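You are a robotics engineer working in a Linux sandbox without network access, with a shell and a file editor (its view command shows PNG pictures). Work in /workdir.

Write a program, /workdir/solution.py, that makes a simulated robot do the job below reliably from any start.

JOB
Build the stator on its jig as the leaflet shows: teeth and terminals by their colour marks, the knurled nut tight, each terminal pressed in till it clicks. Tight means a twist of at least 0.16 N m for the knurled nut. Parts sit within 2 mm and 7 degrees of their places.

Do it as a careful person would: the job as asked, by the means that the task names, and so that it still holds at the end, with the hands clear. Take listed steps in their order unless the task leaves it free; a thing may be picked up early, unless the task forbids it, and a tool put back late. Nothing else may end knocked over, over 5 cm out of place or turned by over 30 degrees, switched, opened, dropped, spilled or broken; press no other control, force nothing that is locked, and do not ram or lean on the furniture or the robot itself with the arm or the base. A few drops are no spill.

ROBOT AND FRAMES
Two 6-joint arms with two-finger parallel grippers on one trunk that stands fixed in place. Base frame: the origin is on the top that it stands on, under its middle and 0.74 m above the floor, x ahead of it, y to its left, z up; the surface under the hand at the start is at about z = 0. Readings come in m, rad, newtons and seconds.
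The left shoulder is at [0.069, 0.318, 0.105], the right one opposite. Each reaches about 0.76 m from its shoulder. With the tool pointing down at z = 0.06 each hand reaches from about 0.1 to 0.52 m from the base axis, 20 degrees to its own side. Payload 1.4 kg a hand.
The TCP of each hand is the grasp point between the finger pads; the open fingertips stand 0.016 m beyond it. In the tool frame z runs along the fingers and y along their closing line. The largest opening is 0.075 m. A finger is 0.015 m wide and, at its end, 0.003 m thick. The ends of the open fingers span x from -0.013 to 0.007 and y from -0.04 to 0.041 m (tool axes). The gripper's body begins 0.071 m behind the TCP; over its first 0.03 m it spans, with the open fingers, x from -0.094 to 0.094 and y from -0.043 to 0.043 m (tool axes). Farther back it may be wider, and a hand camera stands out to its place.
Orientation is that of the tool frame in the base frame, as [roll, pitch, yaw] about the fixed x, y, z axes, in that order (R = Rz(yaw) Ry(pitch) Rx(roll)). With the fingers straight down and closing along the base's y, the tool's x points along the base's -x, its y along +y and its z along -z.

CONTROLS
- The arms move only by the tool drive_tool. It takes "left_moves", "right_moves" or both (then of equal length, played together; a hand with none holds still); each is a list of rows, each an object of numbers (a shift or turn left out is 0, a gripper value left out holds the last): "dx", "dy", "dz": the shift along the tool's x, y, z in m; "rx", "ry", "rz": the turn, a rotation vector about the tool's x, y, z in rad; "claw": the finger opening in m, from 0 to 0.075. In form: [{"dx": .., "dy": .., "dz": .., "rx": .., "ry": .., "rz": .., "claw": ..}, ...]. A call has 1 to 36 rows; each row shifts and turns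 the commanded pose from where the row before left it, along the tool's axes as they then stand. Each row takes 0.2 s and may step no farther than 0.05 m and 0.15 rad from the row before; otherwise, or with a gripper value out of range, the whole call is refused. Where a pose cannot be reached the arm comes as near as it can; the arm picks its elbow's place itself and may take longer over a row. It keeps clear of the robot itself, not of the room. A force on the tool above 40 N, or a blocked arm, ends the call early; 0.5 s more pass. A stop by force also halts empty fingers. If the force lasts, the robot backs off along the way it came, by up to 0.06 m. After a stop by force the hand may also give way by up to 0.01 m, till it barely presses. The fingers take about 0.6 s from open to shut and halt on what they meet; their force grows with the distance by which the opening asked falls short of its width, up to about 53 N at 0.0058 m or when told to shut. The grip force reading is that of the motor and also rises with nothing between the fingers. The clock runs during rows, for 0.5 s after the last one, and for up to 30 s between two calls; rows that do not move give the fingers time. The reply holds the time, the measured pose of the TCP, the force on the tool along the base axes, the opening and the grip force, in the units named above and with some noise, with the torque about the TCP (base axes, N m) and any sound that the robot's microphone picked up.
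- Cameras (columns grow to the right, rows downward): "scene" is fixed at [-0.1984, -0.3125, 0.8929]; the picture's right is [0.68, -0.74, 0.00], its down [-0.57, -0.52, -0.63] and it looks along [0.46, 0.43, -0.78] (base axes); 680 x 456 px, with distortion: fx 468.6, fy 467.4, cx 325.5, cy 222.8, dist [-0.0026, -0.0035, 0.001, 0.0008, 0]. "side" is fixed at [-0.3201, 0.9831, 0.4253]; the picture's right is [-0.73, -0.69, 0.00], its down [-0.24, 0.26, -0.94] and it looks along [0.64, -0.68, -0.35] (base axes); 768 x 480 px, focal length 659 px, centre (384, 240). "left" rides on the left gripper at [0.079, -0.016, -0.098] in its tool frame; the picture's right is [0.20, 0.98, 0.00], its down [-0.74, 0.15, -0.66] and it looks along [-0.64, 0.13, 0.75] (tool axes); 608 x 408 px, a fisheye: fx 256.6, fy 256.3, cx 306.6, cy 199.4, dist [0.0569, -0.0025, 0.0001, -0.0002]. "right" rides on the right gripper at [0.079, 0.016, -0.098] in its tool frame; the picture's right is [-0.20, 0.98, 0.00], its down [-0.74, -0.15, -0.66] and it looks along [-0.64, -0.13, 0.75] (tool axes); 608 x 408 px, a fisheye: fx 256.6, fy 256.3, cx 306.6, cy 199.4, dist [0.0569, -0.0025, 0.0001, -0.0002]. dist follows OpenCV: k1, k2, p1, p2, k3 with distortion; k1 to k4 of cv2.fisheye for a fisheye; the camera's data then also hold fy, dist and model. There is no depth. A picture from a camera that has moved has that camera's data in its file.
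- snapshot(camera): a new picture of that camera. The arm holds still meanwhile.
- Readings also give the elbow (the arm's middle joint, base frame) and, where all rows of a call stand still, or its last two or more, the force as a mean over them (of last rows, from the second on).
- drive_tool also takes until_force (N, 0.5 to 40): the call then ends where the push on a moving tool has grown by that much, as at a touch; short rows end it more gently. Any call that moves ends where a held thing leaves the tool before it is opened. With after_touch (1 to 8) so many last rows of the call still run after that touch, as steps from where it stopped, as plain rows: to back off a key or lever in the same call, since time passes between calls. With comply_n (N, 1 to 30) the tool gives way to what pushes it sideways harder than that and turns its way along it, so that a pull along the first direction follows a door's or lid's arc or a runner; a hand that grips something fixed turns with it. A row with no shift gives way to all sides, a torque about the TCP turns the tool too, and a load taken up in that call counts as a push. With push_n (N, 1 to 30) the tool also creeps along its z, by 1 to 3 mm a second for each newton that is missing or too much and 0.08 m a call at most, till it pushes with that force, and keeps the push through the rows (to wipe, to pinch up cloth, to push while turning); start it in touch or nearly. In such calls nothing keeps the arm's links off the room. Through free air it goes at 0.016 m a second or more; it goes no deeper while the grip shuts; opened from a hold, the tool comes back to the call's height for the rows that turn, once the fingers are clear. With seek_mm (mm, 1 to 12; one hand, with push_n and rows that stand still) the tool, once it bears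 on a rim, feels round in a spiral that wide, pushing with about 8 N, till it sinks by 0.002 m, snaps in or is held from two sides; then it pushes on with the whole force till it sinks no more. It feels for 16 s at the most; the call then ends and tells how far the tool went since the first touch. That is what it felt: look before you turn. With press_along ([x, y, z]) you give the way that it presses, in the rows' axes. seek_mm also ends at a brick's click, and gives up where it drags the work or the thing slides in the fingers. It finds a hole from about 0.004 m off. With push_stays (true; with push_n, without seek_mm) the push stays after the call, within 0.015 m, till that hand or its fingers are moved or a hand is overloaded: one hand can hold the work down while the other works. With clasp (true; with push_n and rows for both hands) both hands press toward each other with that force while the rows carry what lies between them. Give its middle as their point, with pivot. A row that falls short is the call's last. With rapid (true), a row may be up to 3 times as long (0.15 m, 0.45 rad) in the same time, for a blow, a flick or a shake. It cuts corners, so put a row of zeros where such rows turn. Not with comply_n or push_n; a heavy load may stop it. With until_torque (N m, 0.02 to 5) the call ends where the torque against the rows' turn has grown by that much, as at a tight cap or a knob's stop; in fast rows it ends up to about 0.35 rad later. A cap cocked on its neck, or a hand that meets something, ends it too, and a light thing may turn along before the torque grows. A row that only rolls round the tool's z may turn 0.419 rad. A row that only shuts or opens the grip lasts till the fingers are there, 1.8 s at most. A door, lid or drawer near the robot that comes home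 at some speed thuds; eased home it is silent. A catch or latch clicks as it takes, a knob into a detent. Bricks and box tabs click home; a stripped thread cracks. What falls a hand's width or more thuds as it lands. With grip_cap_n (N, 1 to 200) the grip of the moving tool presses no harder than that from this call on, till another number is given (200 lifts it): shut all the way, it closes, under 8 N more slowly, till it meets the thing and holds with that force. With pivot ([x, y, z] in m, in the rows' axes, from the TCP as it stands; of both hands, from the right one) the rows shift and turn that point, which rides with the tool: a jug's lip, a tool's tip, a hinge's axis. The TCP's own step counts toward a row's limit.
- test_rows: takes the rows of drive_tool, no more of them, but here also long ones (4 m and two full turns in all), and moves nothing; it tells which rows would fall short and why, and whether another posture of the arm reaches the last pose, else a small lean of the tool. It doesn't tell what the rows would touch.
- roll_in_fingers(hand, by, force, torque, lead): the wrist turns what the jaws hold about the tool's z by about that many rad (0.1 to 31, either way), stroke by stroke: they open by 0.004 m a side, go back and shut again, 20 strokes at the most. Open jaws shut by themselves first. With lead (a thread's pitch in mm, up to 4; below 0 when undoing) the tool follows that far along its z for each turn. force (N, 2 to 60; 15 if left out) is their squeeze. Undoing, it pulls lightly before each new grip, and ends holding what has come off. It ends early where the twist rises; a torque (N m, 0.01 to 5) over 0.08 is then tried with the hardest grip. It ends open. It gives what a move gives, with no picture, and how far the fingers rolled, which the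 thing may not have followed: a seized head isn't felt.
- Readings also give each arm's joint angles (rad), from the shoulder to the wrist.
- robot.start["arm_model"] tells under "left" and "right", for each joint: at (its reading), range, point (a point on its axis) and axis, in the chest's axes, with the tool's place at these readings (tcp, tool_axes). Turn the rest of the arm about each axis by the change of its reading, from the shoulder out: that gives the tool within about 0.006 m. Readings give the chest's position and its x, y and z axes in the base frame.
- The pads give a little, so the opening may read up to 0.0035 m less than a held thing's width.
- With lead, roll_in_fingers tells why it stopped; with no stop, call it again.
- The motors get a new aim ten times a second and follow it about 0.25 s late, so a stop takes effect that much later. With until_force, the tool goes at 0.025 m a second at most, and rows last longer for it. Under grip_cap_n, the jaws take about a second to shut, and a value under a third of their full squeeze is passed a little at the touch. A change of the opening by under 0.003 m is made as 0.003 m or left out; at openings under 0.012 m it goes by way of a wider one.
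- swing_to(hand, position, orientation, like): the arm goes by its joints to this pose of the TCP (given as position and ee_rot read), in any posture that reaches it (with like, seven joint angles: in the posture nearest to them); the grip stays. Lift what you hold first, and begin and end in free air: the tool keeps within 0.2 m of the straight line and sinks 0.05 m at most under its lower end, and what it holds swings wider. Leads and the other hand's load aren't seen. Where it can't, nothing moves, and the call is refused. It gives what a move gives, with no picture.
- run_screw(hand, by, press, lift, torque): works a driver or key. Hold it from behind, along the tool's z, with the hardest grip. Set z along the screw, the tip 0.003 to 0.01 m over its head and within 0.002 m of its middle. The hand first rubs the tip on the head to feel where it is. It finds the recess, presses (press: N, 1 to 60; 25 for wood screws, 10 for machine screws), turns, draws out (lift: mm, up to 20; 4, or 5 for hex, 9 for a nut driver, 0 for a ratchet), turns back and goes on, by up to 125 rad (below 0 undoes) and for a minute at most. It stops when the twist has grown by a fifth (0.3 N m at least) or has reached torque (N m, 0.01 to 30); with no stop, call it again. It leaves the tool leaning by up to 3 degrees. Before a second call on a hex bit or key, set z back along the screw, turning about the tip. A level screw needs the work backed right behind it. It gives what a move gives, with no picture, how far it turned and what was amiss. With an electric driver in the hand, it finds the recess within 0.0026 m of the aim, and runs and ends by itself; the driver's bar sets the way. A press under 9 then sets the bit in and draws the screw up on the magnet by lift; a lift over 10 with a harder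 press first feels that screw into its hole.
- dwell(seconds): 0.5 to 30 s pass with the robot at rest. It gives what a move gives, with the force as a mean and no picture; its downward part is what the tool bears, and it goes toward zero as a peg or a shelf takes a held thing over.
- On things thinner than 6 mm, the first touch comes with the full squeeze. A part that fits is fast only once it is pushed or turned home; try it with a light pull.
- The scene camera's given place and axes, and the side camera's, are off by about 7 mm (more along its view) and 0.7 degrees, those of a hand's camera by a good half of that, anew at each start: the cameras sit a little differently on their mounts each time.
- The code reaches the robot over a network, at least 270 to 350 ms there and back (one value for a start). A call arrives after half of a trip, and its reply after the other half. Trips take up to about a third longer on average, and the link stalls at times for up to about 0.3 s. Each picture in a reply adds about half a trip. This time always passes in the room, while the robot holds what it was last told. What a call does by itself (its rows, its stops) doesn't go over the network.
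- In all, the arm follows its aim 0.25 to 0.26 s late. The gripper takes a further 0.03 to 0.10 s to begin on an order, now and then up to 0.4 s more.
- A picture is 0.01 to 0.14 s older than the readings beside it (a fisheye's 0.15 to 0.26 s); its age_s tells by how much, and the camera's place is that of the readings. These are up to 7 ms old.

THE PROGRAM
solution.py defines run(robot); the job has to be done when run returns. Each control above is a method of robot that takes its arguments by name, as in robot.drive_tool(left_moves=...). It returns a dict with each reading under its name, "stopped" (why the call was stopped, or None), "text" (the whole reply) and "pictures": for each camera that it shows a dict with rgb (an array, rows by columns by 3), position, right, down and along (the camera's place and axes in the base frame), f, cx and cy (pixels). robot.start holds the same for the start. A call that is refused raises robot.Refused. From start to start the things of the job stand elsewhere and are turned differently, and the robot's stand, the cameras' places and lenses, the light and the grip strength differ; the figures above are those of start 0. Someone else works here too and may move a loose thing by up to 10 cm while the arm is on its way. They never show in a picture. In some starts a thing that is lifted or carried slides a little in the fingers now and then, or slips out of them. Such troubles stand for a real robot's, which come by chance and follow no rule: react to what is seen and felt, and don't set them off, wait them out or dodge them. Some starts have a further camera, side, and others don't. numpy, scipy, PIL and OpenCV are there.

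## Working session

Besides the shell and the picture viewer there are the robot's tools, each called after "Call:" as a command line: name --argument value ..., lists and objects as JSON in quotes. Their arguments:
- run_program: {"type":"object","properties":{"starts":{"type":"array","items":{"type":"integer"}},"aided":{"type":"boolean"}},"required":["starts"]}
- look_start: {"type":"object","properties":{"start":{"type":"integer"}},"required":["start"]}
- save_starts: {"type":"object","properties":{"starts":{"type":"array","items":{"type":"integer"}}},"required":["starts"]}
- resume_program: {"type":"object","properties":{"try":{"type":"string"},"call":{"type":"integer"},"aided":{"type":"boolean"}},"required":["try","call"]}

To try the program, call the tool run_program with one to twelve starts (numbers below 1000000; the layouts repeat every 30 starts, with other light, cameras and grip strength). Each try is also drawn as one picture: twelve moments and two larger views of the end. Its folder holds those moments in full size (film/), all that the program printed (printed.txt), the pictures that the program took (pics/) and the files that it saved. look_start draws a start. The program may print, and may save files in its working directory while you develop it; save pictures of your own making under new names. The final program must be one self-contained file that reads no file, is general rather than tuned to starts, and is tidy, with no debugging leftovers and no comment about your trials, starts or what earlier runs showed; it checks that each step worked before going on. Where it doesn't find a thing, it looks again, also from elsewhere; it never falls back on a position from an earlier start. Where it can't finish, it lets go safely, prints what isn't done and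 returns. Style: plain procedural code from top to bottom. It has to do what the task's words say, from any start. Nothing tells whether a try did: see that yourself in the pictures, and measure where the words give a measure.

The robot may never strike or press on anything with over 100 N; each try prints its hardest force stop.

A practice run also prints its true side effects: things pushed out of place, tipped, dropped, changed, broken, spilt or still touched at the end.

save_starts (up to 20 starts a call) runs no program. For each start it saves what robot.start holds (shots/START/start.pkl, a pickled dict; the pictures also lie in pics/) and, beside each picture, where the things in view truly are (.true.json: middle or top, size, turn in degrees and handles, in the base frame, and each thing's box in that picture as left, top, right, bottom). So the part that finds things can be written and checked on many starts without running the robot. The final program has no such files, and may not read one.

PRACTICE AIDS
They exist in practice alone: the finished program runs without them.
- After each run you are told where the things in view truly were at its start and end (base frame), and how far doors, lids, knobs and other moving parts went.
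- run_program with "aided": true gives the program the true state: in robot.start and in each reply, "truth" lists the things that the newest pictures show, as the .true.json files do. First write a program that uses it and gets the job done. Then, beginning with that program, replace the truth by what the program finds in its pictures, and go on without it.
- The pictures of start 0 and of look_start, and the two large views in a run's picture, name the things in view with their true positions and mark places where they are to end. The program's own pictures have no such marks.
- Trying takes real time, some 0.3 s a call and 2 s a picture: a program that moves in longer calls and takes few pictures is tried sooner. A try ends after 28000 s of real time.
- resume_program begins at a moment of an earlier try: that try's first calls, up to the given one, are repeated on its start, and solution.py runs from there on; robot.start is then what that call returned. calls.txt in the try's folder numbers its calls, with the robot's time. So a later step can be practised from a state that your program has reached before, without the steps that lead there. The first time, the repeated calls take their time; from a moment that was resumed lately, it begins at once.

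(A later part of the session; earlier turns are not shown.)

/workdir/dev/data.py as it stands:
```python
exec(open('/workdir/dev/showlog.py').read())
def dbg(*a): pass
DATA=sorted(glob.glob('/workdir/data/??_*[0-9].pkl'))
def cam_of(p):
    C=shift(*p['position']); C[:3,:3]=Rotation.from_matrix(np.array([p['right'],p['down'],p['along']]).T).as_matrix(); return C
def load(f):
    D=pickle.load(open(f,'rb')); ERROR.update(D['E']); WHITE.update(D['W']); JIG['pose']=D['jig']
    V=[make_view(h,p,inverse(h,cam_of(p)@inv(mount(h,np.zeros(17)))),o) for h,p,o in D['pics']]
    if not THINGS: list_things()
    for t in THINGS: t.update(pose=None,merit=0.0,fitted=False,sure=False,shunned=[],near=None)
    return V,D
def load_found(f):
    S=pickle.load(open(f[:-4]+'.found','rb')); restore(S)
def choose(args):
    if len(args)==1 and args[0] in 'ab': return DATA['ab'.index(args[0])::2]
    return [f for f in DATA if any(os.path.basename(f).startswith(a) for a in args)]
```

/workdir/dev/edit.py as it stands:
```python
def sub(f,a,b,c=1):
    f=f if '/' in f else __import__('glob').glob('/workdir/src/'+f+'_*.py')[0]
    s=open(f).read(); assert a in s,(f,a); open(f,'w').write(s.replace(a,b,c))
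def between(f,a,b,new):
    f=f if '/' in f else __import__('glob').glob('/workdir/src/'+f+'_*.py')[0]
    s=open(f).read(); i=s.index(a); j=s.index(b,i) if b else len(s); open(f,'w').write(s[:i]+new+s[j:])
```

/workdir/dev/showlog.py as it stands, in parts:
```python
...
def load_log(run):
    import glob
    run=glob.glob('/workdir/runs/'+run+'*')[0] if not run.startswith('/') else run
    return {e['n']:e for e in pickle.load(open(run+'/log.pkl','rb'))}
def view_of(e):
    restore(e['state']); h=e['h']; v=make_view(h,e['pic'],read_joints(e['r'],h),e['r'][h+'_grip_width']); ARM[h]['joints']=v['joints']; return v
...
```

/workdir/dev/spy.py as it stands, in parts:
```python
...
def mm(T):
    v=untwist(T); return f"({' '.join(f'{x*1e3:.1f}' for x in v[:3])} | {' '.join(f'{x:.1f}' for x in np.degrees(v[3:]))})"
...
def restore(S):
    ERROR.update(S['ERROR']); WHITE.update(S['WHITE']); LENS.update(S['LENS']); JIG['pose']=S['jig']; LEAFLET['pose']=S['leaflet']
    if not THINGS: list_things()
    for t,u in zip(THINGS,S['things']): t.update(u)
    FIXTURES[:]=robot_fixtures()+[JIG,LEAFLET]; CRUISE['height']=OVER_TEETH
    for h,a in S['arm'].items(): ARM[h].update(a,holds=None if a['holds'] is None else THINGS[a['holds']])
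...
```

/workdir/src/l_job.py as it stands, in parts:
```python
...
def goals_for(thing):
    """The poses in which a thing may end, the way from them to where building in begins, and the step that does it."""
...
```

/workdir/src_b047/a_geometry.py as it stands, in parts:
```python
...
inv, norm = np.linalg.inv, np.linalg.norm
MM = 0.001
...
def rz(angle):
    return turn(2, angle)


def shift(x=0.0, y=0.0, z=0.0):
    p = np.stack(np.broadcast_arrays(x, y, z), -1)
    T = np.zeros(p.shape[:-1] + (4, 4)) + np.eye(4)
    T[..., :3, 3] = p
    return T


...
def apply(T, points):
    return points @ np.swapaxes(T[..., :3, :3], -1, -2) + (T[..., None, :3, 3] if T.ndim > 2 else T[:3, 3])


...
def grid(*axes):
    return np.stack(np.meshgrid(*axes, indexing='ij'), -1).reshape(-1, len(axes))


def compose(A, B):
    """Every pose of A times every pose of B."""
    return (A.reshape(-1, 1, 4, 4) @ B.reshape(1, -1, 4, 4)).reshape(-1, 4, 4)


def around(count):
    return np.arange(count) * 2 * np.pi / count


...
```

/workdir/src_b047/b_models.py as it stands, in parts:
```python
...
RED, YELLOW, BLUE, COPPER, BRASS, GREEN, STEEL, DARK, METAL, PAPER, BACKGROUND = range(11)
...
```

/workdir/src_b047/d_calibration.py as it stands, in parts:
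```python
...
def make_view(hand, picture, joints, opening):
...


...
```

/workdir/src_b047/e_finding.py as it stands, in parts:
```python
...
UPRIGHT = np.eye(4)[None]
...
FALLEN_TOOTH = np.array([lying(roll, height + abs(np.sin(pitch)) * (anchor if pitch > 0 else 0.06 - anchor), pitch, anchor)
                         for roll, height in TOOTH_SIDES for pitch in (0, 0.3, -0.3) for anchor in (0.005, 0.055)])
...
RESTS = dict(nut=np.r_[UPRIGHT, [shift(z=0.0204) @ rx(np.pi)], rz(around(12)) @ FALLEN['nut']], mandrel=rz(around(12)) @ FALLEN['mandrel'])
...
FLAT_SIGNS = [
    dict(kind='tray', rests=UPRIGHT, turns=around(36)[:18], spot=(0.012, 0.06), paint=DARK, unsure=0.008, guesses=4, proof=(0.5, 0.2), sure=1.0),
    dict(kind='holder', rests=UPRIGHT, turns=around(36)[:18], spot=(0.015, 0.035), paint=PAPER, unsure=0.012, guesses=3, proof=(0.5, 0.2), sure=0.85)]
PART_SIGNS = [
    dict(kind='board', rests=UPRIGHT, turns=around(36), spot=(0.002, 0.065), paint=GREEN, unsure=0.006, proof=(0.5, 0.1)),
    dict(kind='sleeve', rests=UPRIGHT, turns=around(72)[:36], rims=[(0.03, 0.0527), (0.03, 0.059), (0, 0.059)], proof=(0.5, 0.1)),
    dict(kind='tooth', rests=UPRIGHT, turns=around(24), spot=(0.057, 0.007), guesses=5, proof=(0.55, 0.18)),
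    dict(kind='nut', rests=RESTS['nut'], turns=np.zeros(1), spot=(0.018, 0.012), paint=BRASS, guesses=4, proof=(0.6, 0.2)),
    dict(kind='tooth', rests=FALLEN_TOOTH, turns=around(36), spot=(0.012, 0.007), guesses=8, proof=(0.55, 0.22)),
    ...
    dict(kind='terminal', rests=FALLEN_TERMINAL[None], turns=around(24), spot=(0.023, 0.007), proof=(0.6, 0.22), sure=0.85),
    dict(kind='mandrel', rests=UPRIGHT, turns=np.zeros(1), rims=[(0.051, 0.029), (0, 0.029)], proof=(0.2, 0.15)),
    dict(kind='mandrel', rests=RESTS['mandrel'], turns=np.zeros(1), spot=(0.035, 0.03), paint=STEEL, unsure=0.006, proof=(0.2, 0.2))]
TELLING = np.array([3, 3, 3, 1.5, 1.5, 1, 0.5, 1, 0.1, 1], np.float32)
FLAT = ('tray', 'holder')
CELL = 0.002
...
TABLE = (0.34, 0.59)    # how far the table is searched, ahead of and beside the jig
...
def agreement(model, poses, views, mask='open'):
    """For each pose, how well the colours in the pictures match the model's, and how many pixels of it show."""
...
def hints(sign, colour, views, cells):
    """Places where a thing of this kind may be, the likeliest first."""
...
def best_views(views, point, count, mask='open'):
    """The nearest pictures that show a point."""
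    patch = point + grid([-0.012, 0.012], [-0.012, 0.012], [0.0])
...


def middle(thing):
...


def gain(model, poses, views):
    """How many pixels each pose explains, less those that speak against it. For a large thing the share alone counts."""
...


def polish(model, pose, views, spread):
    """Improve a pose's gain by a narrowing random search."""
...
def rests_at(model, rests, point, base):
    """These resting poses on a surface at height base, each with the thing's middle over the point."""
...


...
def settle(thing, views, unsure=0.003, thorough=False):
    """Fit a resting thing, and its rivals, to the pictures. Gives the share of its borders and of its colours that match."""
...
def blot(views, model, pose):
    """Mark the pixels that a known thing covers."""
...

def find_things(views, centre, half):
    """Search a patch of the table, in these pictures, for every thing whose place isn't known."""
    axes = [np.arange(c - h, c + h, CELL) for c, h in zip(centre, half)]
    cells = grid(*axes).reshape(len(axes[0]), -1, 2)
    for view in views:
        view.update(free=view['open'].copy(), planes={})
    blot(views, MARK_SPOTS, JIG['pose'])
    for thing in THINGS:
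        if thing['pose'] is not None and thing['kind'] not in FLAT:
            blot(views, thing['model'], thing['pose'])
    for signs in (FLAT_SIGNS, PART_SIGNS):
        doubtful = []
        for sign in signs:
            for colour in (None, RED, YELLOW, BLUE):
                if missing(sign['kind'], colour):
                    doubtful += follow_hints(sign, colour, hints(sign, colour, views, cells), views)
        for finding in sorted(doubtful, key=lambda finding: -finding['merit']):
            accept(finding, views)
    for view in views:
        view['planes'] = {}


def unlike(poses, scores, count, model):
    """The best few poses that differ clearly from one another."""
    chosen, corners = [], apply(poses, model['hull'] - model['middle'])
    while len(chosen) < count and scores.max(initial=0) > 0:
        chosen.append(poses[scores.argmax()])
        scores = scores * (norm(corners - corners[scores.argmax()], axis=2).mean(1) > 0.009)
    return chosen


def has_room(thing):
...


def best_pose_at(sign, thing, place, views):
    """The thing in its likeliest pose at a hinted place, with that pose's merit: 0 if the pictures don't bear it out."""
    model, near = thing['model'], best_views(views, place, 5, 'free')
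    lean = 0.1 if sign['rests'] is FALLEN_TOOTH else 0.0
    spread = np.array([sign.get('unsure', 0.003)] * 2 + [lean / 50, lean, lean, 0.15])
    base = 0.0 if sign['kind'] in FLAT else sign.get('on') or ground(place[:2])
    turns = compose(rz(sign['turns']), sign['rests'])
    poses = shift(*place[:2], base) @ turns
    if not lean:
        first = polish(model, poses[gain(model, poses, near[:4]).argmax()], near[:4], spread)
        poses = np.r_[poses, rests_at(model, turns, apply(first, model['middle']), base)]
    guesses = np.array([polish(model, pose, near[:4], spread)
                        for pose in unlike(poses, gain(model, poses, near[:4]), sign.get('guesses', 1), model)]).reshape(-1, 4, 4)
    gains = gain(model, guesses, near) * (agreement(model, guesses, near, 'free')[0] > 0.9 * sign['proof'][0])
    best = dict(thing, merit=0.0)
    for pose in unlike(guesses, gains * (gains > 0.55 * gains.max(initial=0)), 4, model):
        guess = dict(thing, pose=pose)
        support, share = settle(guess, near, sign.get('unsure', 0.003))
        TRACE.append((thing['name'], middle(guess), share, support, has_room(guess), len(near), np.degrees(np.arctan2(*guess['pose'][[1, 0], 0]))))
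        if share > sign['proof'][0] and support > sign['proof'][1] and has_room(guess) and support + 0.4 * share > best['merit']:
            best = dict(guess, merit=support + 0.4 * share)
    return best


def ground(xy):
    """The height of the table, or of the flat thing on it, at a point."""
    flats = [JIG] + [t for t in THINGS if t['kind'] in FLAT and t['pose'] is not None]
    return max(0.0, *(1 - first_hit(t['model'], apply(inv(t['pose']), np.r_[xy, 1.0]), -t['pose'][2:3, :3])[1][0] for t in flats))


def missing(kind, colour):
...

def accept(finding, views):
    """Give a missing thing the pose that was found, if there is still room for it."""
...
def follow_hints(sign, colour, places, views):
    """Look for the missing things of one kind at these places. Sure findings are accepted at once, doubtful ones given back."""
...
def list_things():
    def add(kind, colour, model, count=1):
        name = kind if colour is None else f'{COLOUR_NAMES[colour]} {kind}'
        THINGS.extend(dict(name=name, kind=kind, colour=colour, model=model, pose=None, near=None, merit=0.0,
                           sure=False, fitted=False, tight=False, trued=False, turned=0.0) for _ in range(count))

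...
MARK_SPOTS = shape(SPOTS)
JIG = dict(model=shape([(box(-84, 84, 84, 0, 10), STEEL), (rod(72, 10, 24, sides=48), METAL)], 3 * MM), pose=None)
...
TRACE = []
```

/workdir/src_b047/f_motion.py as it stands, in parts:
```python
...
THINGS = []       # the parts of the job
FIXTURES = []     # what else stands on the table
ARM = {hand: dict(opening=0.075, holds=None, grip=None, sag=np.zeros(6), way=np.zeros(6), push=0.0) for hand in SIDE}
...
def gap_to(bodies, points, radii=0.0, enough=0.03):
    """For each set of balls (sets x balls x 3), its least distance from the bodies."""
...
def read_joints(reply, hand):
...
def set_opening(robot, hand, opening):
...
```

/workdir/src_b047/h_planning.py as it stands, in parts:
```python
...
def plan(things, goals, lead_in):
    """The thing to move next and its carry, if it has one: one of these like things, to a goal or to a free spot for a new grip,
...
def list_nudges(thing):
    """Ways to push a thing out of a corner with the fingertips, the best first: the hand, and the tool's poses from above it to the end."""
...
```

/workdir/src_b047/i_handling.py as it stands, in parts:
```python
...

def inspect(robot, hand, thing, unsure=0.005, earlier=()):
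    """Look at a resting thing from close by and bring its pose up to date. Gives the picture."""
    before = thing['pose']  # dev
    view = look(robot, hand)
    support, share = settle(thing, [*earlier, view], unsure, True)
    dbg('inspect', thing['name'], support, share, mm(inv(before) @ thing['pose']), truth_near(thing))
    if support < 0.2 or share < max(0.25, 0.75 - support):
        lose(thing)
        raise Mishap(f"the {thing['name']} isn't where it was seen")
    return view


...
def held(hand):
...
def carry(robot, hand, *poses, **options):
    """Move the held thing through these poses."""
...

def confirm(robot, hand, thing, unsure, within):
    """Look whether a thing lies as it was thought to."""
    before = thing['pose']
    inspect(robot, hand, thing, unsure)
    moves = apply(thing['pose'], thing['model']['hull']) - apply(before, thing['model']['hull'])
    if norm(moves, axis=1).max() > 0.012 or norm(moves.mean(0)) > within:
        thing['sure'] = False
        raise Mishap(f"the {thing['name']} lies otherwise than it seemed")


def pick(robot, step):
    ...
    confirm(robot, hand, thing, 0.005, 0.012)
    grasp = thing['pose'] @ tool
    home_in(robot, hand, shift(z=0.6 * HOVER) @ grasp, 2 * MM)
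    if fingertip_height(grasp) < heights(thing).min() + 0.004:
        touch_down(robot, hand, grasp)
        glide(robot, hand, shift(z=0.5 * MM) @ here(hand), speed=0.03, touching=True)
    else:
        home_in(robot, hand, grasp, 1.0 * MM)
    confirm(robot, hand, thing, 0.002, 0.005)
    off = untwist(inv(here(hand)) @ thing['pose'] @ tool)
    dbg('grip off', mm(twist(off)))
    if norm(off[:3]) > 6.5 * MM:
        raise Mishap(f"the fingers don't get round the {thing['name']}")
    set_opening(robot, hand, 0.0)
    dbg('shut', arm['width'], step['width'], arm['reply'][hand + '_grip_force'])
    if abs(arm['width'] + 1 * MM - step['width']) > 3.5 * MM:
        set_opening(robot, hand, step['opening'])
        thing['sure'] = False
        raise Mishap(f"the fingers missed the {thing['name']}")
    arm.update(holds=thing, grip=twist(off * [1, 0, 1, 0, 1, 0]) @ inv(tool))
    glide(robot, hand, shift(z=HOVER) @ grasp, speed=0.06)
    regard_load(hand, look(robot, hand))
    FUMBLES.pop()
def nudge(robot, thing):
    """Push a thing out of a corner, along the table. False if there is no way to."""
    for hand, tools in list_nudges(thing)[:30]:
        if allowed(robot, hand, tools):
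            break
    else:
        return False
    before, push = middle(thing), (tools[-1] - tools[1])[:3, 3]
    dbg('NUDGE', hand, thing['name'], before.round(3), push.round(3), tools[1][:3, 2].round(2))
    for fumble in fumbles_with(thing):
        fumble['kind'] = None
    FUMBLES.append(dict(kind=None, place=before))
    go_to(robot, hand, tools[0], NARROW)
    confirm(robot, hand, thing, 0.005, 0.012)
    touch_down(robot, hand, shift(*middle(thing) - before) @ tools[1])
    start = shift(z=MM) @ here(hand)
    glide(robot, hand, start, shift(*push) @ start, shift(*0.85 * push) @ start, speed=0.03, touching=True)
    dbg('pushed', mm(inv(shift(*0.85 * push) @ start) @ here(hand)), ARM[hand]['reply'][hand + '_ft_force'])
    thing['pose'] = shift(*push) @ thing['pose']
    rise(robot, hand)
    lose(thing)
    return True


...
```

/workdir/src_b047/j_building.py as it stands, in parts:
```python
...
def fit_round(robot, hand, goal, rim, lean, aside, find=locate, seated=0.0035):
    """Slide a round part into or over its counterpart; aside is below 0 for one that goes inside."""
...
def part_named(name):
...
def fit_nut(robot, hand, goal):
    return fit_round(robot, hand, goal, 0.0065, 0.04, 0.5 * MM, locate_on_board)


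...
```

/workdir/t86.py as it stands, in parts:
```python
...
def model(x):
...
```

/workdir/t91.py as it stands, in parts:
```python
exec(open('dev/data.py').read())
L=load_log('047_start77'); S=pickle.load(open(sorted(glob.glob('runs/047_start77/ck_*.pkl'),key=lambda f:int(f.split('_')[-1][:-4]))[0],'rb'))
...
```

```bash
cd /workdir && export OMP_NUM_THREADS=1 OPENBLAS_NUM_THREADS=1; cat >> dev/data.py <<'EOF'
def survey_of(run):
    L=load_log(run); S=pickle.load(open(sorted(glob.glob('/workdir/runs/'+run+'/ck_*.pkl'),key=lambda f:int(f.split('_')[-1][:-4]))[0],'rb')); V=[]; T={}
    restore(S)
    for n,e in L.items():
        if n<=S['n']:
            h=e['h']; V.append(make_view(h,e['pic'],read_joints(e['r'],h),e['r'][h+'_grip_width']))
            tr=e['truth'] or []; tr=tr['things'] if isinstance(tr,dict) else tr
            for t in tr: T[(t['name'],tuple(np.round(t['centre'],2)))]=t
    return V,list(T.values())
RUNS=[os.path.basename(r) for r in sorted(glob.glob('/workdir/runs/04[27]_*')+glob.glob('/workdir/runs/038_*'))]
EOF
cat > t92.py <<'EOF'
exec(open('dev/data.py').read())
def test(name,V,T):
    c=np.array([t['centre'] for t in T if 'mandrel' in t['name']][0]); t=part_named('mandrel'); t['pose']=None
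    axes=[np.arange(a-h,a+h,CELL) for a,h in zip(JIG['pose'][:2,3],TABLE)]; cells=grid(*axes).reshape(len(axes[0]),-1,2)
    for v in V: v.update(free=v['open'].copy(),planes={})
    blot(V,MARK_SPOTS,JIG['pose'])
    for u in THINGS:
        if u['pose'] is not None and u['kind'] not in FLAT: blot(V,u['model'],u['pose'])
    sign=[s for s in PART_SIGNS if s['kind']=='mandrel'][0]
    H=[xy for xy in hints(sign,None,V,cells)[:40] if gap_to(FIXTURES,np.r_[xy,0.051][None,None])[0]>0][:8]
    R=[]
    for k,xy in enumerate(H):
        near=best_views(V,np.r_[xy,0.051],5,'free')
        if not near: continue
        g=dict(t,pose=shift(*xy,ground(xy))); su,sh=settle(g,near,0.004)
        pts=apply(g['pose'],g['model']['outer'])
        R.append((norm(middle(g)[:2]-c[:2])<0.022,k,round(float(su),2),round(float(sh),2),len(near),bool(has_room(g)),round(float(gap_to(FIXTURES,pts[None])[0]),3),middle(g)[:2].round(2).tolist()))
    tr=[r[1:] for r in R if r[0]]; fa=sorted([r[1:] for r in R if not r[0] and r[5]],key=lambda r:-r[1])
    print(name,'TRUE',tr[:1] or ('NONE',c),'FALSE',fa[:1],flush=True)
k='ab'.index(sys.argv[1])
for r in RUNS[k::2]:
    try: V,T=survey_of(r)
    except Exception as e: print(r,e); continue
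    test(r,V,T)
for f in DATA[k::2]:
    V,D=load(f); load_found(f); test(os.path.basename(f)[:-4],V,D['truth'])
EOF
(timeout 570 python3 t92.py a > /tmp/pa.txt 2>&1 & timeout 570 python3 t92.py b > /tmp/pb.txt 2>&1; wait); sort /tmp/pa.txt /tmp/pb.txt | cut -c1-150
```

```text
00_009_0 TRUE [(0, 0.62, 0.85, 5, True, 0.03, [0.45, 0.47])] FALSE [(1, 0.15, 0.91, 1, True, -0.001, [0.08, -0.22])]
00_010_0 TRUE [(0, 0.62, 0.84, 5, True, 0.03, [0.45, 0.47])] FALSE [(1, 0.16, 0.92, 1, True, -0.001, [0.08, -0.23])]
00_013_0 TRUE [(0, 0.61, 0.86, 5, True, 0.03, [0.45, 0.47])] FALSE [(1, 0.15, 0.94, 1, True, -0.001, [0.08, -0.23])]
01_008_1 TRUE [(0, 0.48, 0.92, 5, True, 0.03, [0.39, 0.51])] FALSE [(1, 0.16, 0.72, 5, True, -0.002, [0.05, 0.23])]
01_013_1 TRUE [(0, 0.5, 0.89, 5, True, 0.03, [0.39, 0.51])] FALSE [(3, 0.14, 0.75, 5, True, -0.002, [0.05, 0.24])]
02_009_2 TRUE ('NONE', array([0.405, 0.308, 0.041])) FALSE [(0, 0.51, 0.79, 5, True, 0.03, [0.38, 0.32])]
02_010_2 TRUE ('NONE', array([0.405, 0.308, 0.041])) FALSE [(0, 0.52, 0.82, 5, True, 0.03, [0.38, 0.32])]
02_013_2 TRUE ('NONE', array([0.405, 0.308, 0.041])) FALSE [(0, 0.56, 0.84, 5, True, 0.03, [0.39, 0.32])]
038_start36 TRUE [(0, 0.51, 0.77, 5, True, 0.03, [0.33, -0.05])] FALSE [(2, 0.16, 0.92, 4, True, -0.002, [0.07, 0.23])]
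038_start39 TRUE [(0, 0.61, 0.92, 5, True, 0.03, [0.42, 0.51])] FALSE [(1, 0.13, 0.92, 4, True, -0.001, [0.06, -0.24])]
038_start46 TRUE [(0, 0.56, 0.88, 5, True, 0.029, [0.43, 0.35])] FALSE [(5, 0.15, 0.91, 2, True, -0.001, [0.06, -0.23])]
038_start47 TRUE [(0, 0.58, 0.54, 5, True, 0.03, [0.15, 0.32])] FALSE [(2, 0.17, 0.87, 4, True, -0.001, [0.07, 0.23])]
038_start50 TRUE [(0, 0.49, 0.87, 5, True, 0.029, [0.42, 0.23])] FALSE [(1, 0.12, 0.75, 2, True, -0.001, [0.05, -0.22])]
038_start55 TRUE [(0, 0.59, 0.9, 5, True, 0.03, [0.44, 0.25])] FALSE [(1, 0.14, 0.91, 3, True, -0.001, [0.07, -0.23])]
03_008_3 TRUE [(0, 0.56, 0.91, 5, True, 0.03, [0.42, 0.23])] FALSE [(4, 0.2, 0.81, 1, True, -0.001, [0.1, -0.25])]
03_032_3 TRUE [(0, 0.53, 0.89, 5, True, 0.03, [0.42, 0.23])] FALSE [(1, 0.17, 0.89, 3, True, -0.002, [0.06, -0.23])]
042_start36 TRUE [(0, 0.48, 0.66, 5, True, 0.03, [0.33, -0.05])] FALSE [(2, 0.14, 0.84, 5, True, -0.001, [0.07, 0.23])]
042_start39 TRUE [(0, 0.59, 0.93, 5, True, 0.03, [0.42, 0.51])] FALSE [(3, 0.13, 0.83, 5, True, -0.001, [0.06, -0.23])]
042_start55 TRUE [(0, 0.58, 0.91, 5, True, 0.03, [0.43, 0.25])] FALSE [(2, 0.16, 0.78, 5, True, -0.002, [0.06, 0.23])]
042_start61 TRUE [(0, 0.57, 0.94, 5, True, 0.03, [0.39, 0.51])] FALSE [(2, 0.18, 0.09, 1, True, -0.0, [0.39, 0.27])]
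042_start76 TRUE [(0, 0.57, 0.87, 5, True, 0.029, [0.43, 0.35])] FALSE [(1, 0.17, 0.81, 4, True, -0.002, [0.06, -0.23])]
042_start80 TRUE [(0, 0.47, 0.84, 5, True, 0.029, [0.42, 0.23])] FALSE [(3, 0.19, 0.43, 1, True, -0.01, [0.04, 0.06])]
047_start32 TRUE ('NONE', array([0.405, 0.308, 0.041])) FALSE [(0, 0.56, 0.9, 5, True, 0.03, [0.38, 0.32])]
047_start45 TRUE [(0, 0.52, 0.78, 5, True, 0.03, [0.39, -0.03])] FALSE [(3, 0.13, 0.9, 5, True, -0.002, [0.07, 0.23])]
047_start49 TRUE [(0, 0.42, 0.81, 5, True, 0.03, [0.21, 0.2])] FALSE [(6, 0.16, 0.78, 3, True, -0.002, [0.07, -0.37])]
047_start56 TRUE [(0, 0.6, 0.6, 3, True, 0.03, [0.1, 0.54])] FALSE [(6, 0.15, 0.88, 4, True, -0.002, [0.07, 0.37])]
047_start77 TRUE [(0, 0.51, 0.49, 5, True, 0.03, [0.15, 0.32])] FALSE [(7, 0.18, 0.93, 2, True, -0.001, [0.04, 0.37])]
047_start98 TRUE [(0, 0.45, 0.49, 5, True, 0.026, [0.05, 0.14])] FALSE [(3, 0.12, 0.71, 5, True, -0.002, [0.04, -0.23])]
04_008_4 TRUE [(0, 0.57, 0.84, 5, True, 0.03, [0.41, -0.01])] FALSE [(6, 0.21, 0.04, 1, True, -0.001, [-0.01, 0.3])]
04_032_4 TRUE [(0, 0.51, 0.86, 5, True, 0.03, [0.41, -0.01])] FALSE [(6, 0.18, 0.05, 2, True, 0.03, [0.3, -0.5])]
05_013_5 TRUE [(0, 0.59, 0.86, 5, True, 0.03, [0.41, -0.02])] FALSE [(3, 0.14, 0.92, 1, True, -0.001, [0.07, 0.37])]
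06_008_6 TRUE [(0, 0.46, 0.89, 5, True, 0.03, [0.33, -0.05])] FALSE [(1, 0.16, 0.07, 5, True, 0.03, [0.2, -0.6])]
06_032_6 TRUE [(0, 0.48, 0.84, 5, True, 0.03, [0.33, -0.05])] FALSE [(3, 0.15, 0.77, 5, True, -0.001, [0.07, -0.23])]
07_009_7 TRUE [(0, 0.43, 0.65, 5, True, 0.024, [0.14, -0.16])] FALSE [(2, 0.15, 0.84, 1, True, -0.001, [0.07, 0.23])]
07_032_7 TRUE [(0, 0.39, 0.71, 5, True, 0.024, [0.14, -0.16])] FALSE [(2, 0.19, 0.91, 2, True, -0.001, [0.06, 0.23])]
08_009_8 TRUE [(0, 0.52, 0.54, 4, True, 0.027, [0.05, 0.14])] FALSE [(3, 0.16, 0.27, 3, True, -0.002, [0.16, -0.01])]
08_032_8 TRUE [(0, 0.5, 0.44, 3, True, 0.026, [0.05, 0.14])] FALSE [(4, 0.22, 0.51, 1, True, 0.017, [0.11, 0.15])]
09_013_9 TRUE [(0, 0.52, 0.92, 5, True, 0.03, [0.42, 0.51])] FALSE [(3, 0.16, 0.86, 3, True, -0.001, [0.06, 0.23])]
10_009_10 TRUE [(0, 0.55, 0.88, 5, True, 0.012, [0.39, 0.1])] FALSE [(6, 0.18, 0.94, 1, True, -0.013, [0.06, -0.25])]
10_032_10 TRUE [(0, 0.56, 0.84, 5, True, 0.012, [0.39, 0.1])] FALSE [(3, 0.15, 0.81, 5, True, -0.001, [0.06, 0.23])]
11_033_11 TRUE [(0, 0.54, 0.87, 5, True, 0.03, [0.43, 0.21])] FALSE [(3, 0.15, 0.8, 4, True, -0.001, [0.07, 0.23])]
12_009_12 TRUE [(0, 0.57, 0.91, 5, True, 0.03, [0.44, 0.25])] FALSE [(2, 0.15, 0.9, 3, True, -0.002, [0.05, -0.23])]
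13_009_13 TRUE [(0, 0.58, 0.81, 5, True, 0.03, [0.43, -0.11])] FALSE [(3, 0.19, 0.82, 2, True, -0.001, [0.07, -0.38])]
14_009_14 TRUE [(0, 0.52, 0.92, 5, True, 0.03, [0.39, 0.15])] FALSE [(1, 0.18, 0.93, 3, True, -0.001, [0.06, 0.23])]
15_009_15 TRUE [(0, 0.55, 0.9, 5, True, 0.03, [0.39, -0.03])] FALSE [(2, 0.14, 0.86, 1, True, -0.001, [0.08, 0.23])]
16_009_16 TRUE [(0, 0.52, 0.93, 5, True, 0.03, [0.43, 0.35])] FALSE [(6, 0.15, 0.56, 4, True, 0.003, [0.38, 0.33])]
17_009_17 TRUE [(0, 0.61, 0.56, 5, True, 0.03, [0.15, 0.32])] FALSE [(1, 0.16, 0.8, 4, True, -0.001, [0.07, 0.23])]
18_033_18 TRUE [(0, 0.59, 0.89, 5, True, 0.03, [0.43, 0.22])] FALSE [(1, 0.15, 0.82, 5, True, -0.001, [0.06, 0.23])]
19_009_19 TRUE [(0, 0.45, 0.84, 5, True, 0.03, [0.21, 0.2])] FALSE [(3, 0.2, 0.9, 2, True, -0.001, [0.06, 0.22])]
20_033_20 TRUE [(0, 0.56, 0.8, 5, True, 0.028, [0.42, 0.23])] FALSE [(6, 0.15, 0.83, 4, True, -0.002, [0.04, -0.23])]
21_033_21 TRUE [(0, 0.55, 0.88, 5, True, 0.025, [0.43, 0.13])] FALSE [(1, 0.15, 0.92, 3, True, -0.001, [0.07, 0.23])]
22_033_22 TRUE [(0, 0.55, 0.9, 5, True, 0.03, [0.44, 0.05])] FALSE [(1, 0.19, 0.85, 5, True, -0.002, [0.06, 0.23])]
23_033_23 TRUE [(0, 0.54, 0.88, 5, True, 0.03, [0.44, -0.01])] FALSE [(1, 0.17, 0.85, 2, True, -0.001, [0.06, 0.23])]
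24_033_24 TRUE [(0, 0.53, 0.85, 5, True, 0.03, [0.41, -0.03])] FALSE [(6, 0.17, 0.74, 1, True, -0.001, [0.04, 0.23])]
25_033_25 TRUE [(0, 0.55, 0.86, 5, True, 0.03, [0.44, 0.25])] FALSE [(5, 0.14, 0.15, 1, True, -0.001, [0.04, 0.42])]
26_033_26 TRUE [(0, 0.57, 0.64, 2, True, 0.03, [0.1, 0.53])] FALSE [(7, 0.17, 0.12, 1, True, 0.013, [0.13, -0.27])]
27_033_27 TRUE [(0, 0.55, 0.91, 5, True, 0.03, [0.44, 0.26])] FALSE [(7, 0.17, 0.16, 2, True, -0.003, [0.51, -0.03])]
28_033_28 TRUE [(0, 0.53, 0.95, 5, True, 0.03, [0.39, 0.3])] FALSE [(1, 0.18, 0.8, 5, True, -0.002, [0.07, 0.23])]
29_033_29 TRUE [(0, 0.53, 0.41, 5, True, 0.03, [0.14, -0.01])] FALSE [(2, 0.19, 0.88, 2, True, -0.001, [0.07, 0.23])]
```

```bash
cd /workdir && export OMP_NUM_THREADS=1 OPENBLAS_NUM_THREADS=1; cat > /tmp/e2.py <<'EOF'
exec(open('/workdir/dev/edit.py').read())
sub('e','''    dict(kind='mandrel', rests=UPRIGHT, turns=np.zeros(1), rims=[(0.051, 0.029), (0, 0.029)], proof=(0.2, 0.15)),
    dict(kind='mandrel', rests=RESTS['mandrel'], turns=np.zeros(1), spot=(0.035, 0.03), paint=STEEL, unsure=0.006, proof=(0.2, 0.2))]
''','''    dict(kind='mandrel', rests=UPRIGHT, turns=np.zeros(1), rims=[(0.051, 0.029), (0, 0.029)], unsure=0.004, proof=(0.2, 0.27), sure=0.5)]
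FALL_SIGNS = [    # of things that have fallen from the fingers or off the work
    dict(kind='mandrel', rests=RESTS['mandrel'], turns=np.zeros(1), spot=(0.035, 0.03), paint=STEEL, unsure=0.006, proof=(0.2, 0.27), sure=1.0),
    dict(kind='nut', rests=RESTS['nut'], turns=np.zeros(1), spot=(0.095, 0.012), paint=BRASS, on=0.0787, guesses=4, proof=(0.6, 0.2))]
''')
between('e','''def find_things(''','''def unlike(''','''def find_things(views, centre, half):
    """Search a patch of the table, in these pictures, for every thing whose place isn't known."""
    axes = [np.arange(c - h, c + h, CELL) for c, h in zip(centre, half)]
    cells = grid(*axes).reshape(len(axes[0]), -1, 2)
    fallen = [sign for sign in FALL_SIGNS if any(t['handled'] for t in missing(sign['kind'], None))]
    for signs in (FLAT_SIGNS, PART_SIGNS, fallen):
        for view in views:
            view.update(free=view['open'].copy(), planes={})
        blot(views, MARK_SPOTS, JIG['pose'])
        for thing in THINGS:
            if thing['pose'] is not None and thing['kind'] not in FLAT and not (signs is fallen and thing['fitted']):
                blot(views, thing['model'], thing['pose'])
        doubtful = []
        for sign in signs:
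            for colour in (None, RED, YELLOW, BLUE):
                if missing(sign['kind'], colour):
                    doubtful += follow_hints(sign, colour, hints(sign, colour, views, cells), views)
        for finding in sorted(doubtful, key=lambda finding: -finding['merit']):
            accept(finding, views)


''')
between('e','''def best_pose_at(''','''def ground(''','''def guesses_at(sign, model, place, views):
    """The few poses at a hinted place that suit the pictures' colours best. A bare metal thing is known by its rims alone."""
    lean = 0.1 if sign['rests'] is FALLEN_TOOTH else 0.0
    spread = np.array([sign.get('unsure', 0.003)] * 2 + [lean / 50, lean, lean, 0.15])
    base = 0.0 if sign['kind'] in FLAT else sign.get('on') or ground(place[:2])
    turns = compose(rz(sign['turns']), sign['rests'])
    poses = shift(*place[:2], base) @ turns
    if 'rims' in sign and len(poses) == 1:
        return poses
    if not lean:
        first = polish(model, poses[gain(model, poses, views[:4]).argmax()], views[:4], spread)
        poses = np.r_[poses, rests_at(model, turns, apply(first, model['middle']), base)]
    guesses = np.array([polish(model, pose, views[:4], spread)
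                        for pose in unlike(poses, gain(model, poses, views[:4]), sign.get('guesses', 1), model)]).reshape(-1, 4, 4)
    gains = gain(model, guesses, views) * (agreement(model, guesses, views, 'free')[0] > 0.9 * sign['proof'][0])
    return unlike(guesses, gains * (gains > 0.55 * gains.max(initial=0)), 4, model)


def best_pose_at(sign, thing, place, views):
    """The thing in its likeliest pose at a hinted place, with that pose's merit: 0 if the pictures don't bear it out."""
    near, best = best_views(views, place, 5, 'free'), dict(thing, merit=0.0)
    for pose in guesses_at(sign, thing['model'], place, near) if near else []:
        guess = dict(thing, pose=pose)
        support, share = settle(guess, near, sign.get('unsure', 0.003))
        TRACE.append((thing['name'], middle(guess), share, support, has_room(guess), len(near), np.degrees(np.arctan2(*guess['pose'][[1, 0], 0]))))
        if share > sign['proof'][0] and support > sign['proof'][1] and has_room(guess) and support + 0.4 * share > best['merit']:
            best = dict(guess, merit=support + 0.4 * share)
    return best


''')
sub('e','''sure=False, fitted=False, tight=False''','''sure=False, handled=False, fitted=False, tight=False''')
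sub('i','''def inspect(robot, hand, thing, unsure=0.005, earlier=()):''','''def inspect(robot, hand, thing, unsure=0.005, earlier=(), strictness=1.0):''')
sub('i','''    if support < 0.2 or share < max(0.25, 0.75 - support):''','''    if support < 0.2 * strictness or share < max(0.25, 0.75 - support) * strictness:''')
sub('i','''def confirm(robot, hand, thing, unsure, within):''','''def confirm(robot, hand, thing, unsure, within, strictness=1.0):''')
sub('i','''    inspect(robot, hand, thing, unsure)
    moves''','''    inspect(robot, hand, thing, unsure, strictness=strictness)
    moves''')
sub('i','''    confirm(robot, hand, thing, 0.002, 0.005)
''','''    confirm(robot, hand, thing, 0.002, 0.005, strictness=0.7)    # the fingers now hide much of it
''')
sub('i','''    set_opening(robot, hand, 0.0)
    dbg('shut\'''','''    thing['handled'] = True
    set_opening(robot, hand, 0.0)
    dbg('shut\'''')
sub('i','''    thing['pose'] = shift(*push) @ thing['pose']
''','''    thing.update(pose=shift(*push) @ thing['pose'], handled=True)
''')
sub('j','''    return fit_round(robot, hand, goal, 0.0065, 0.04, 0.5 * MM, locate_on_board)
''','''    """Stirring the nut round lets it drop over the stud, should it only be standing on its end."""
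    if not fit_round(robot, hand, goal, 0.0035, 0.04, 0.5 * MM, locate_on_board, 1.5 * MM):
        return False
    pose = shift(z=-0.004) @ held(hand)
    carry(robot, hand, *shift(*0.0025 * rz(around(8))[:, :3, 0].T) @ pose, pose, speed=0.015, touching=True)
    dbg('   stirred', mm(inv(shift(z=0.004) @ pose) @ held(hand)), ARM[hand]['reply'][hand + '_ft_force'])
    return True
''')
EOF
python3 /tmp/e2.py; cat > t93.py <<'EOF'
exec(open('dev/data.py').read())
L=load_log('047_start98')
for ns in ([679,681,684,686],[723,725,727,730],list(range(688,721))):
    V=[view_of(L[n]) for n in ns if n in L]; t=part_named('nut'); t.update(pose=None,handled=True); TRACE.clear(); t0=time.process_time()
    find_things(V,JIG['pose'][:2,3],(0.17,0.17))
    print(len(V),round(time.process_time()-t0),t['pose'] is not None and (middle(t).round(3),t['pose'][2,2].round(2),t['merit']),[(r[1].round(3),round(r[2],2),round(r[3],2),bool(r[4])) for r in TRACE][:6])
for k in range(5):
    goals,lead,_=goals_for(t); th,p=plan([t],goals,lead)
    if p is None: print(None, len(list_nudges(t))); break
    print(p['hand'],p['grip'],p['cost'],p['final'],p['target'][:3,2:].T.round(2)); t['pose']=p['target']
    if p['final']: break
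EOF
python3 t93.py
```

```text
4 1 (array([0.251, 0.053, 0.089]), np.float64(-1.0), np.float64(0.7166535246485096)) [(array([0.251, 0.053, 0.089]), np.float64(0.74), np.float64(0.42), True), (array([0.233, 0.067, 0.094]), np.float64(0.57), np.float64(0.09), True), (array([0.242, 0.073, 0.093]), np.float64(0.53), np.float64(0.1), True)]
4 1 (array([0.251, 0.053, 0.09 ]), np.float64(-1.0), np.float64(0.7089576343396694)) [(array([0.251, 0.053, 0.09 ]), np.float64(0.68), np.float64(0.44), True), (array([0.251, 0.056, 0.093]), np.float64(0.62), np.float64(0.22), True), (array([0.249, 0.055, 0.093]), np.float64(0.52), np.float64(0.17), True)]
16 2 False [(array([0.246, 0.053, 0.089]), np.float64(0.53), np.float64(0.53), True), (array([0.243, 0.043, 0.093]), np.float64(0.44), np.float64(0.26), True)]Traceback (most recent call last):
  File "/workdir/t93.py", line 8, in <module>
    goals,lead,_=goals_for(t); th,p=plan([t],goals,lead)
                                    ~~~~^^^^^^^^^^^^^^^^
  File "/workdir/src/h_planning.py", line 208, in plan
    step = first_carry(things, np.zeros((0, 4, 4)), goals, lead_in, True)
  File "/workdir/src/h_planning.py", line 159, in first_carry
    grips, hover, starts = usable_grips(things[0]), shift(z=np.array([HOVER, HOVER / 2, 0])), [way for t in things for way in ways_to_take(t)]
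                                                                                                                              ~~~~~~~~~~~~^^^
  File "/workdir/src/h_planning.py", line 138, in ways_to_take
    return [dict(thing=thing, pose=pose, room=room, cost=cost) for pose in thing['pose'] @ turns for room, cost in ((ELBOW_ROOM, 0.0), (0.0055, 1.0))]
                                                                           ~~~~~~~~~~~~~~^~~~~~~
ValueError: matmul: Input operand 0 does not have enough dimensions (has 0, gufunc core with signature (n?,k),(k,m?)->(n?,m?) requires 1)
```

```bash
cd /workdir && export OMP_NUM_THREADS=1 OPENBLAS_NUM_THREADS=1; sed -i "s/on=0.0787, guesses=4, proof=(0.6, 0.2))/on=0.0787, guesses=4, proof=(0.45, 0.27))/" src/e_finding.py; python3 t93.py; (timeout 500 python3 t53.py a > /tmp/pa.txt 2>&1 & timeout 500 python3 t53.py b > /tmp/pb.txt 2>&1; wait); cat /tmp/pa.txt /tmp/pb.txt | cut -c1-150 | grep -B1 -E "BAD|YAW|Error|missing \['" | head -60; wc -l /tmp/pa.txt /tmp/pb.txt
```

```text
4 1 (array([0.251, 0.053, 0.089]), np.float64(-1.0), np.float64(0.7166535246485096)) [(array([0.251, 0.053, 0.089]), np.float64(0.74), np.float64(0.42), True), (array([0.233, 0.067, 0.094]), np.float64(0.57), np.float64(0.09), True), (array([0.242, 0.073, 0.093]), np.float64(0.53), np.float64(0.1), True)]
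4 1 (array([0.251, 0.053, 0.09 ]), np.float64(-1.0), np.float64(0.7089576343396694)) [(array([0.251, 0.053, 0.09 ]), np.float64(0.68), np.float64(0.44), True), (array([0.251, 0.056, 0.093]), np.float64(0.62), np.float64(0.22), True), (array([0.249, 0.055, 0.093]), np.float64(0.52), np.float64(0.17), True)]
16 2 (array([0.246, 0.053, 0.089]), np.float64(-1.0), np.float64(0.7441921469324334)) [(array([0.246, 0.053, 0.089]), np.float64(0.53), np.float64(0.53), True), (array([0.243, 0.043, 0.093]), np.float64(0.44), np.float64(0.26), True), (array([0.243, 0.048, 0.093]), np.float64(0.47), np.float64(0.2), True), (array([0.245, 0.046, 0.093]), np.float64(0.4), np.float64(0.19), True)]
left (np.int64(0), np.int64(141)) 4.785989494201566 False [[ 0.5  -0.87  0.  ]
 [ 0.27  0.46  0.01]]
left (np.int64(0), np.int64(33)) 2.244061100821138 False [[0.   0.   1.  ]
 [0.28 0.45 0.  ]]
left (np.int64(0), np.int64(6)) 1.0888375063378852 True [[0.   0.   1.  ]
 [0.27 0.02 0.1 ]]
00_009_0 10 s missing [] low [] []
   BAD centring mandrel [0.449 0.47  0.041] 0 [0.448 0.471 0.027]
00_013_0 10 s missing [] low [] []
   BAD centring mandrel [0.449 0.47  0.041] 0 [0.448 0.471 0.027]
01_013_1 11 s missing [] low [] []
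   BAD centring mandrel [0.392 0.514 0.041] 0 [0.391 0.514 0.027]
02_010_2 10 s missing [] low [] []
   BAD centring mandrel [0.385 0.321 0.041] 0 [0.384 0.322 0.028]
03_008_3 16 s missing [] low [] []
   BAD centring mandrel [0.42  0.234 0.041] 0 [0.419 0.235 0.027]
04_008_4 12 s missing [] low [] []
   BAD centring mandrel [ 0.414 -0.008  0.041] 0 [ 0.413 -0.007  0.027]
05_013_5 10 s missing [] low [] []
   BAD centring mandrel [ 0.407 -0.024  0.041] 0 [ 0.405 -0.023  0.028]
06_032_6 12 s missing [] low [] [('yellow terminal', [0.191, -0.6, 0.024], np.True_, 0.7)]
   BAD centring mandrel [ 0.33  -0.049  0.041] 0 [ 0.331 -0.049  0.027]
07_032_7 10 s missing [] low [] []
   BAD centring mandrel [ 0.14  -0.157  0.041] 0 [ 0.139 -0.155  0.027]
08_032_8 13 s missing [] low [] []
   BAD centring mandrel [0.051 0.143 0.041] 0 [0.05  0.144 0.027]
10_009_10 10 s missing [] low [] []
   BAD centring mandrel [0.388 0.102 0.041] 0 [0.388 0.102 0.027]
11_033_11 10 s missing [] low [] []
   BAD centring mandrel [0.433 0.208 0.041] 0 [0.432 0.21  0.028]
13_009_13 13 s missing [] low [] []
   BAD centring mandrel [ 0.433 -0.106  0.041] 0 [ 0.432 -0.107  0.029]
15_009_15 12 s missing [] low [] []
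   BAD centring mandrel [ 0.388 -0.031  0.041] 0 [ 0.387 -0.031  0.027]
17_009_17 11 s missing [] low [] []
   BAD centring mandrel [0.155 0.317 0.041] 0 [0.155 0.32  0.027]
19_009_19 14 s missing [] low [] []
   BAD centring mandrel [0.208 0.194 0.041] 0 [0.207 0.195 0.029]
21_033_21 10 s missing [] low [] []
   BAD centring mandrel [0.427 0.128 0.041] 0 [0.426 0.128 0.028]
23_033_23 12 s missing [] low [] []
   BAD centring mandrel [ 0.444 -0.014  0.041] 0 [ 0.444 -0.013  0.027]
25_033_25 11 s missing [] low [] [('yellow terminal', [0.221, -0.089, 0.027], np.True_, 1.1)]
   BAD centring mandrel [0.435 0.247 0.041] 0 [0.435 0.247 0.028]
27_033_27 14 s missing [] low [('blue tooth', 0.59)] []
   YAW blue wound tooth [0.088, 0.479, 0.031] 31.03606738666926
   BAD centring mandrel [0.44  0.261 0.041] 0 [0.439 0.261 0.028]
29_033_29 12 s missing [] low [] [('red terminal', [0.259, -0.623, 0.024], np.True_, 0.73)]
   BAD centring mandrel [ 0.145 -0.015  0.041] 0 [ 0.144 -0.015  0.027]
00_010_0 10 s missing [] low [] []
   BAD centring mandrel [0.45  0.47  0.041] 0 [0.448 0.471 0.027]
01_008_1 11 s missing [] low [] []
   BAD centring mandrel [0.393 0.513 0.041] 0 [0.393 0.513 0.028]
02_009_2 10 s missing [] low [] []
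   YAW yellow wound tooth [0.134, 0.163, 0.031] 11.660642158709777
   BAD centring mandrel [0.384 0.321 0.041] 0 [0.383 0.321 0.028]
02_013_2 10 s missing [] low [] []
   BAD centring mandrel [0.386 0.319 0.041] 0 [0.385 0.322 0.03 ]
03_032_3 13 s missing [] low [] []
   BAD centring mandrel [0.421 0.234 0.041] 0 [0.42  0.234 0.027]
04_032_4 12 s missing [] low [] []
   BAD centring mandrel [ 0.414 -0.008  0.041] 0 [ 0.413 -0.007  0.028]
06_008_6 14 s missing [] low [] [('yellow terminal', [0.191, -0.6, 0.024], np.True_, 0.83)]
   BAD centring mandrel [ 0.331 -0.049  0.041] 0 [ 0.33  -0.049  0.028]
07_009_7 10 s missing [] low [] []
   BAD centring mandrel [ 0.14  -0.157  0.041] 0 [ 0.139 -0.156  0.027]
  43 /tmp/pa.txt
  41 /tmp/pb.txt
  84 total
```

```bash
cd /workdir && ls && cat build.sh final.sh && wc -l src/* && ls runs | tail -12
```

```text
__pycache__
build.sh
data
dev
final.sh
mont.py
mt.py
pics
runs
shots
show.sh
sl.py
solution.py
src
src_b042
src_b047
src_ctx10
src_ctx11
src_ctx6
src_ctx7
src_ctx8
src_ctx9
start0
t1.py
t10.py
t11.py
t12.py
t13.py
t14.py
t15.py
t16.py
t17.py
t18.py
t19.py
t2.py
t20.py
t21.py
t22.py
t23.py
t24.py
t25.py
t26.py
t27.py
t28.py
t29.py
t3.py
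t30.py
t31.py
t32.py
t33.py
t34.py
t35.py
t36.py
t37.py
t4.py
t40.py
t41.py
t42.py
t43.py
t44.py
t45.py
t46.py
t47.py
t48.py
t49.py
t5.py
t50.py
t51.py
t52.py
t53.py
t54.py
t55.py
t56.py
t57.py
t58.py
t59.py
t6.py
t60.py
t61.py
t62.py
t63.py
t64.py
t65.py
t66.py
t67.py
t68.py
t69.py
t7.py
t70.py
t71.py
t72.py
t73.py
t74.py
t75.py
t76.py
t77.py
t78.py
t79.py
t8.py
t80.py
t81.py
t82.py
t83.py
t84.py
t85.py
t86.py
t87.py
t88.py
t89.py
t9.py
t90.py
t91.py
t92.py
t93.py
v
zt.py
#!/bin/bash
cd /workdir; cat src/[a-y]_*.py "$@" > solution.py; python3 -m py_compile solution.py && wc -l solution.py
#!/bin/bash
cd /workdir; cat src/[a-y]_*.py | grep -vE '^\s*(dbg\(|checkpoint\(|SPY\.|TRACE|if .*: dbg\()|# dev$' > solution.py; python3 -m py_compile solution.py && wc -l solution.py; grep -nE 'dbg|SPY|TRACE|checkpoint|truth' solution.py; python3 -m pyflakes solution.py 2>/dev/null
   124 src/a_geometry.py
   123 src/b_models.py
   188 src/c_vision.py
   141 src/d_calibration.py
   330 src/e_finding.py
   352 src/f_motion.py
    80 src/g_survey.py
   253 src/h_planning.py
   226 src/i_handling.py
   195 src/j_building.py
   156 src/k_nut.py
   136 src/l_job.py
  2304 total
042_start76
042_start80
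043_start0
044_start76
045_start36
046_start36
047_start32
047_start45
047_start49
047_start56
047_start77
047_start98
```

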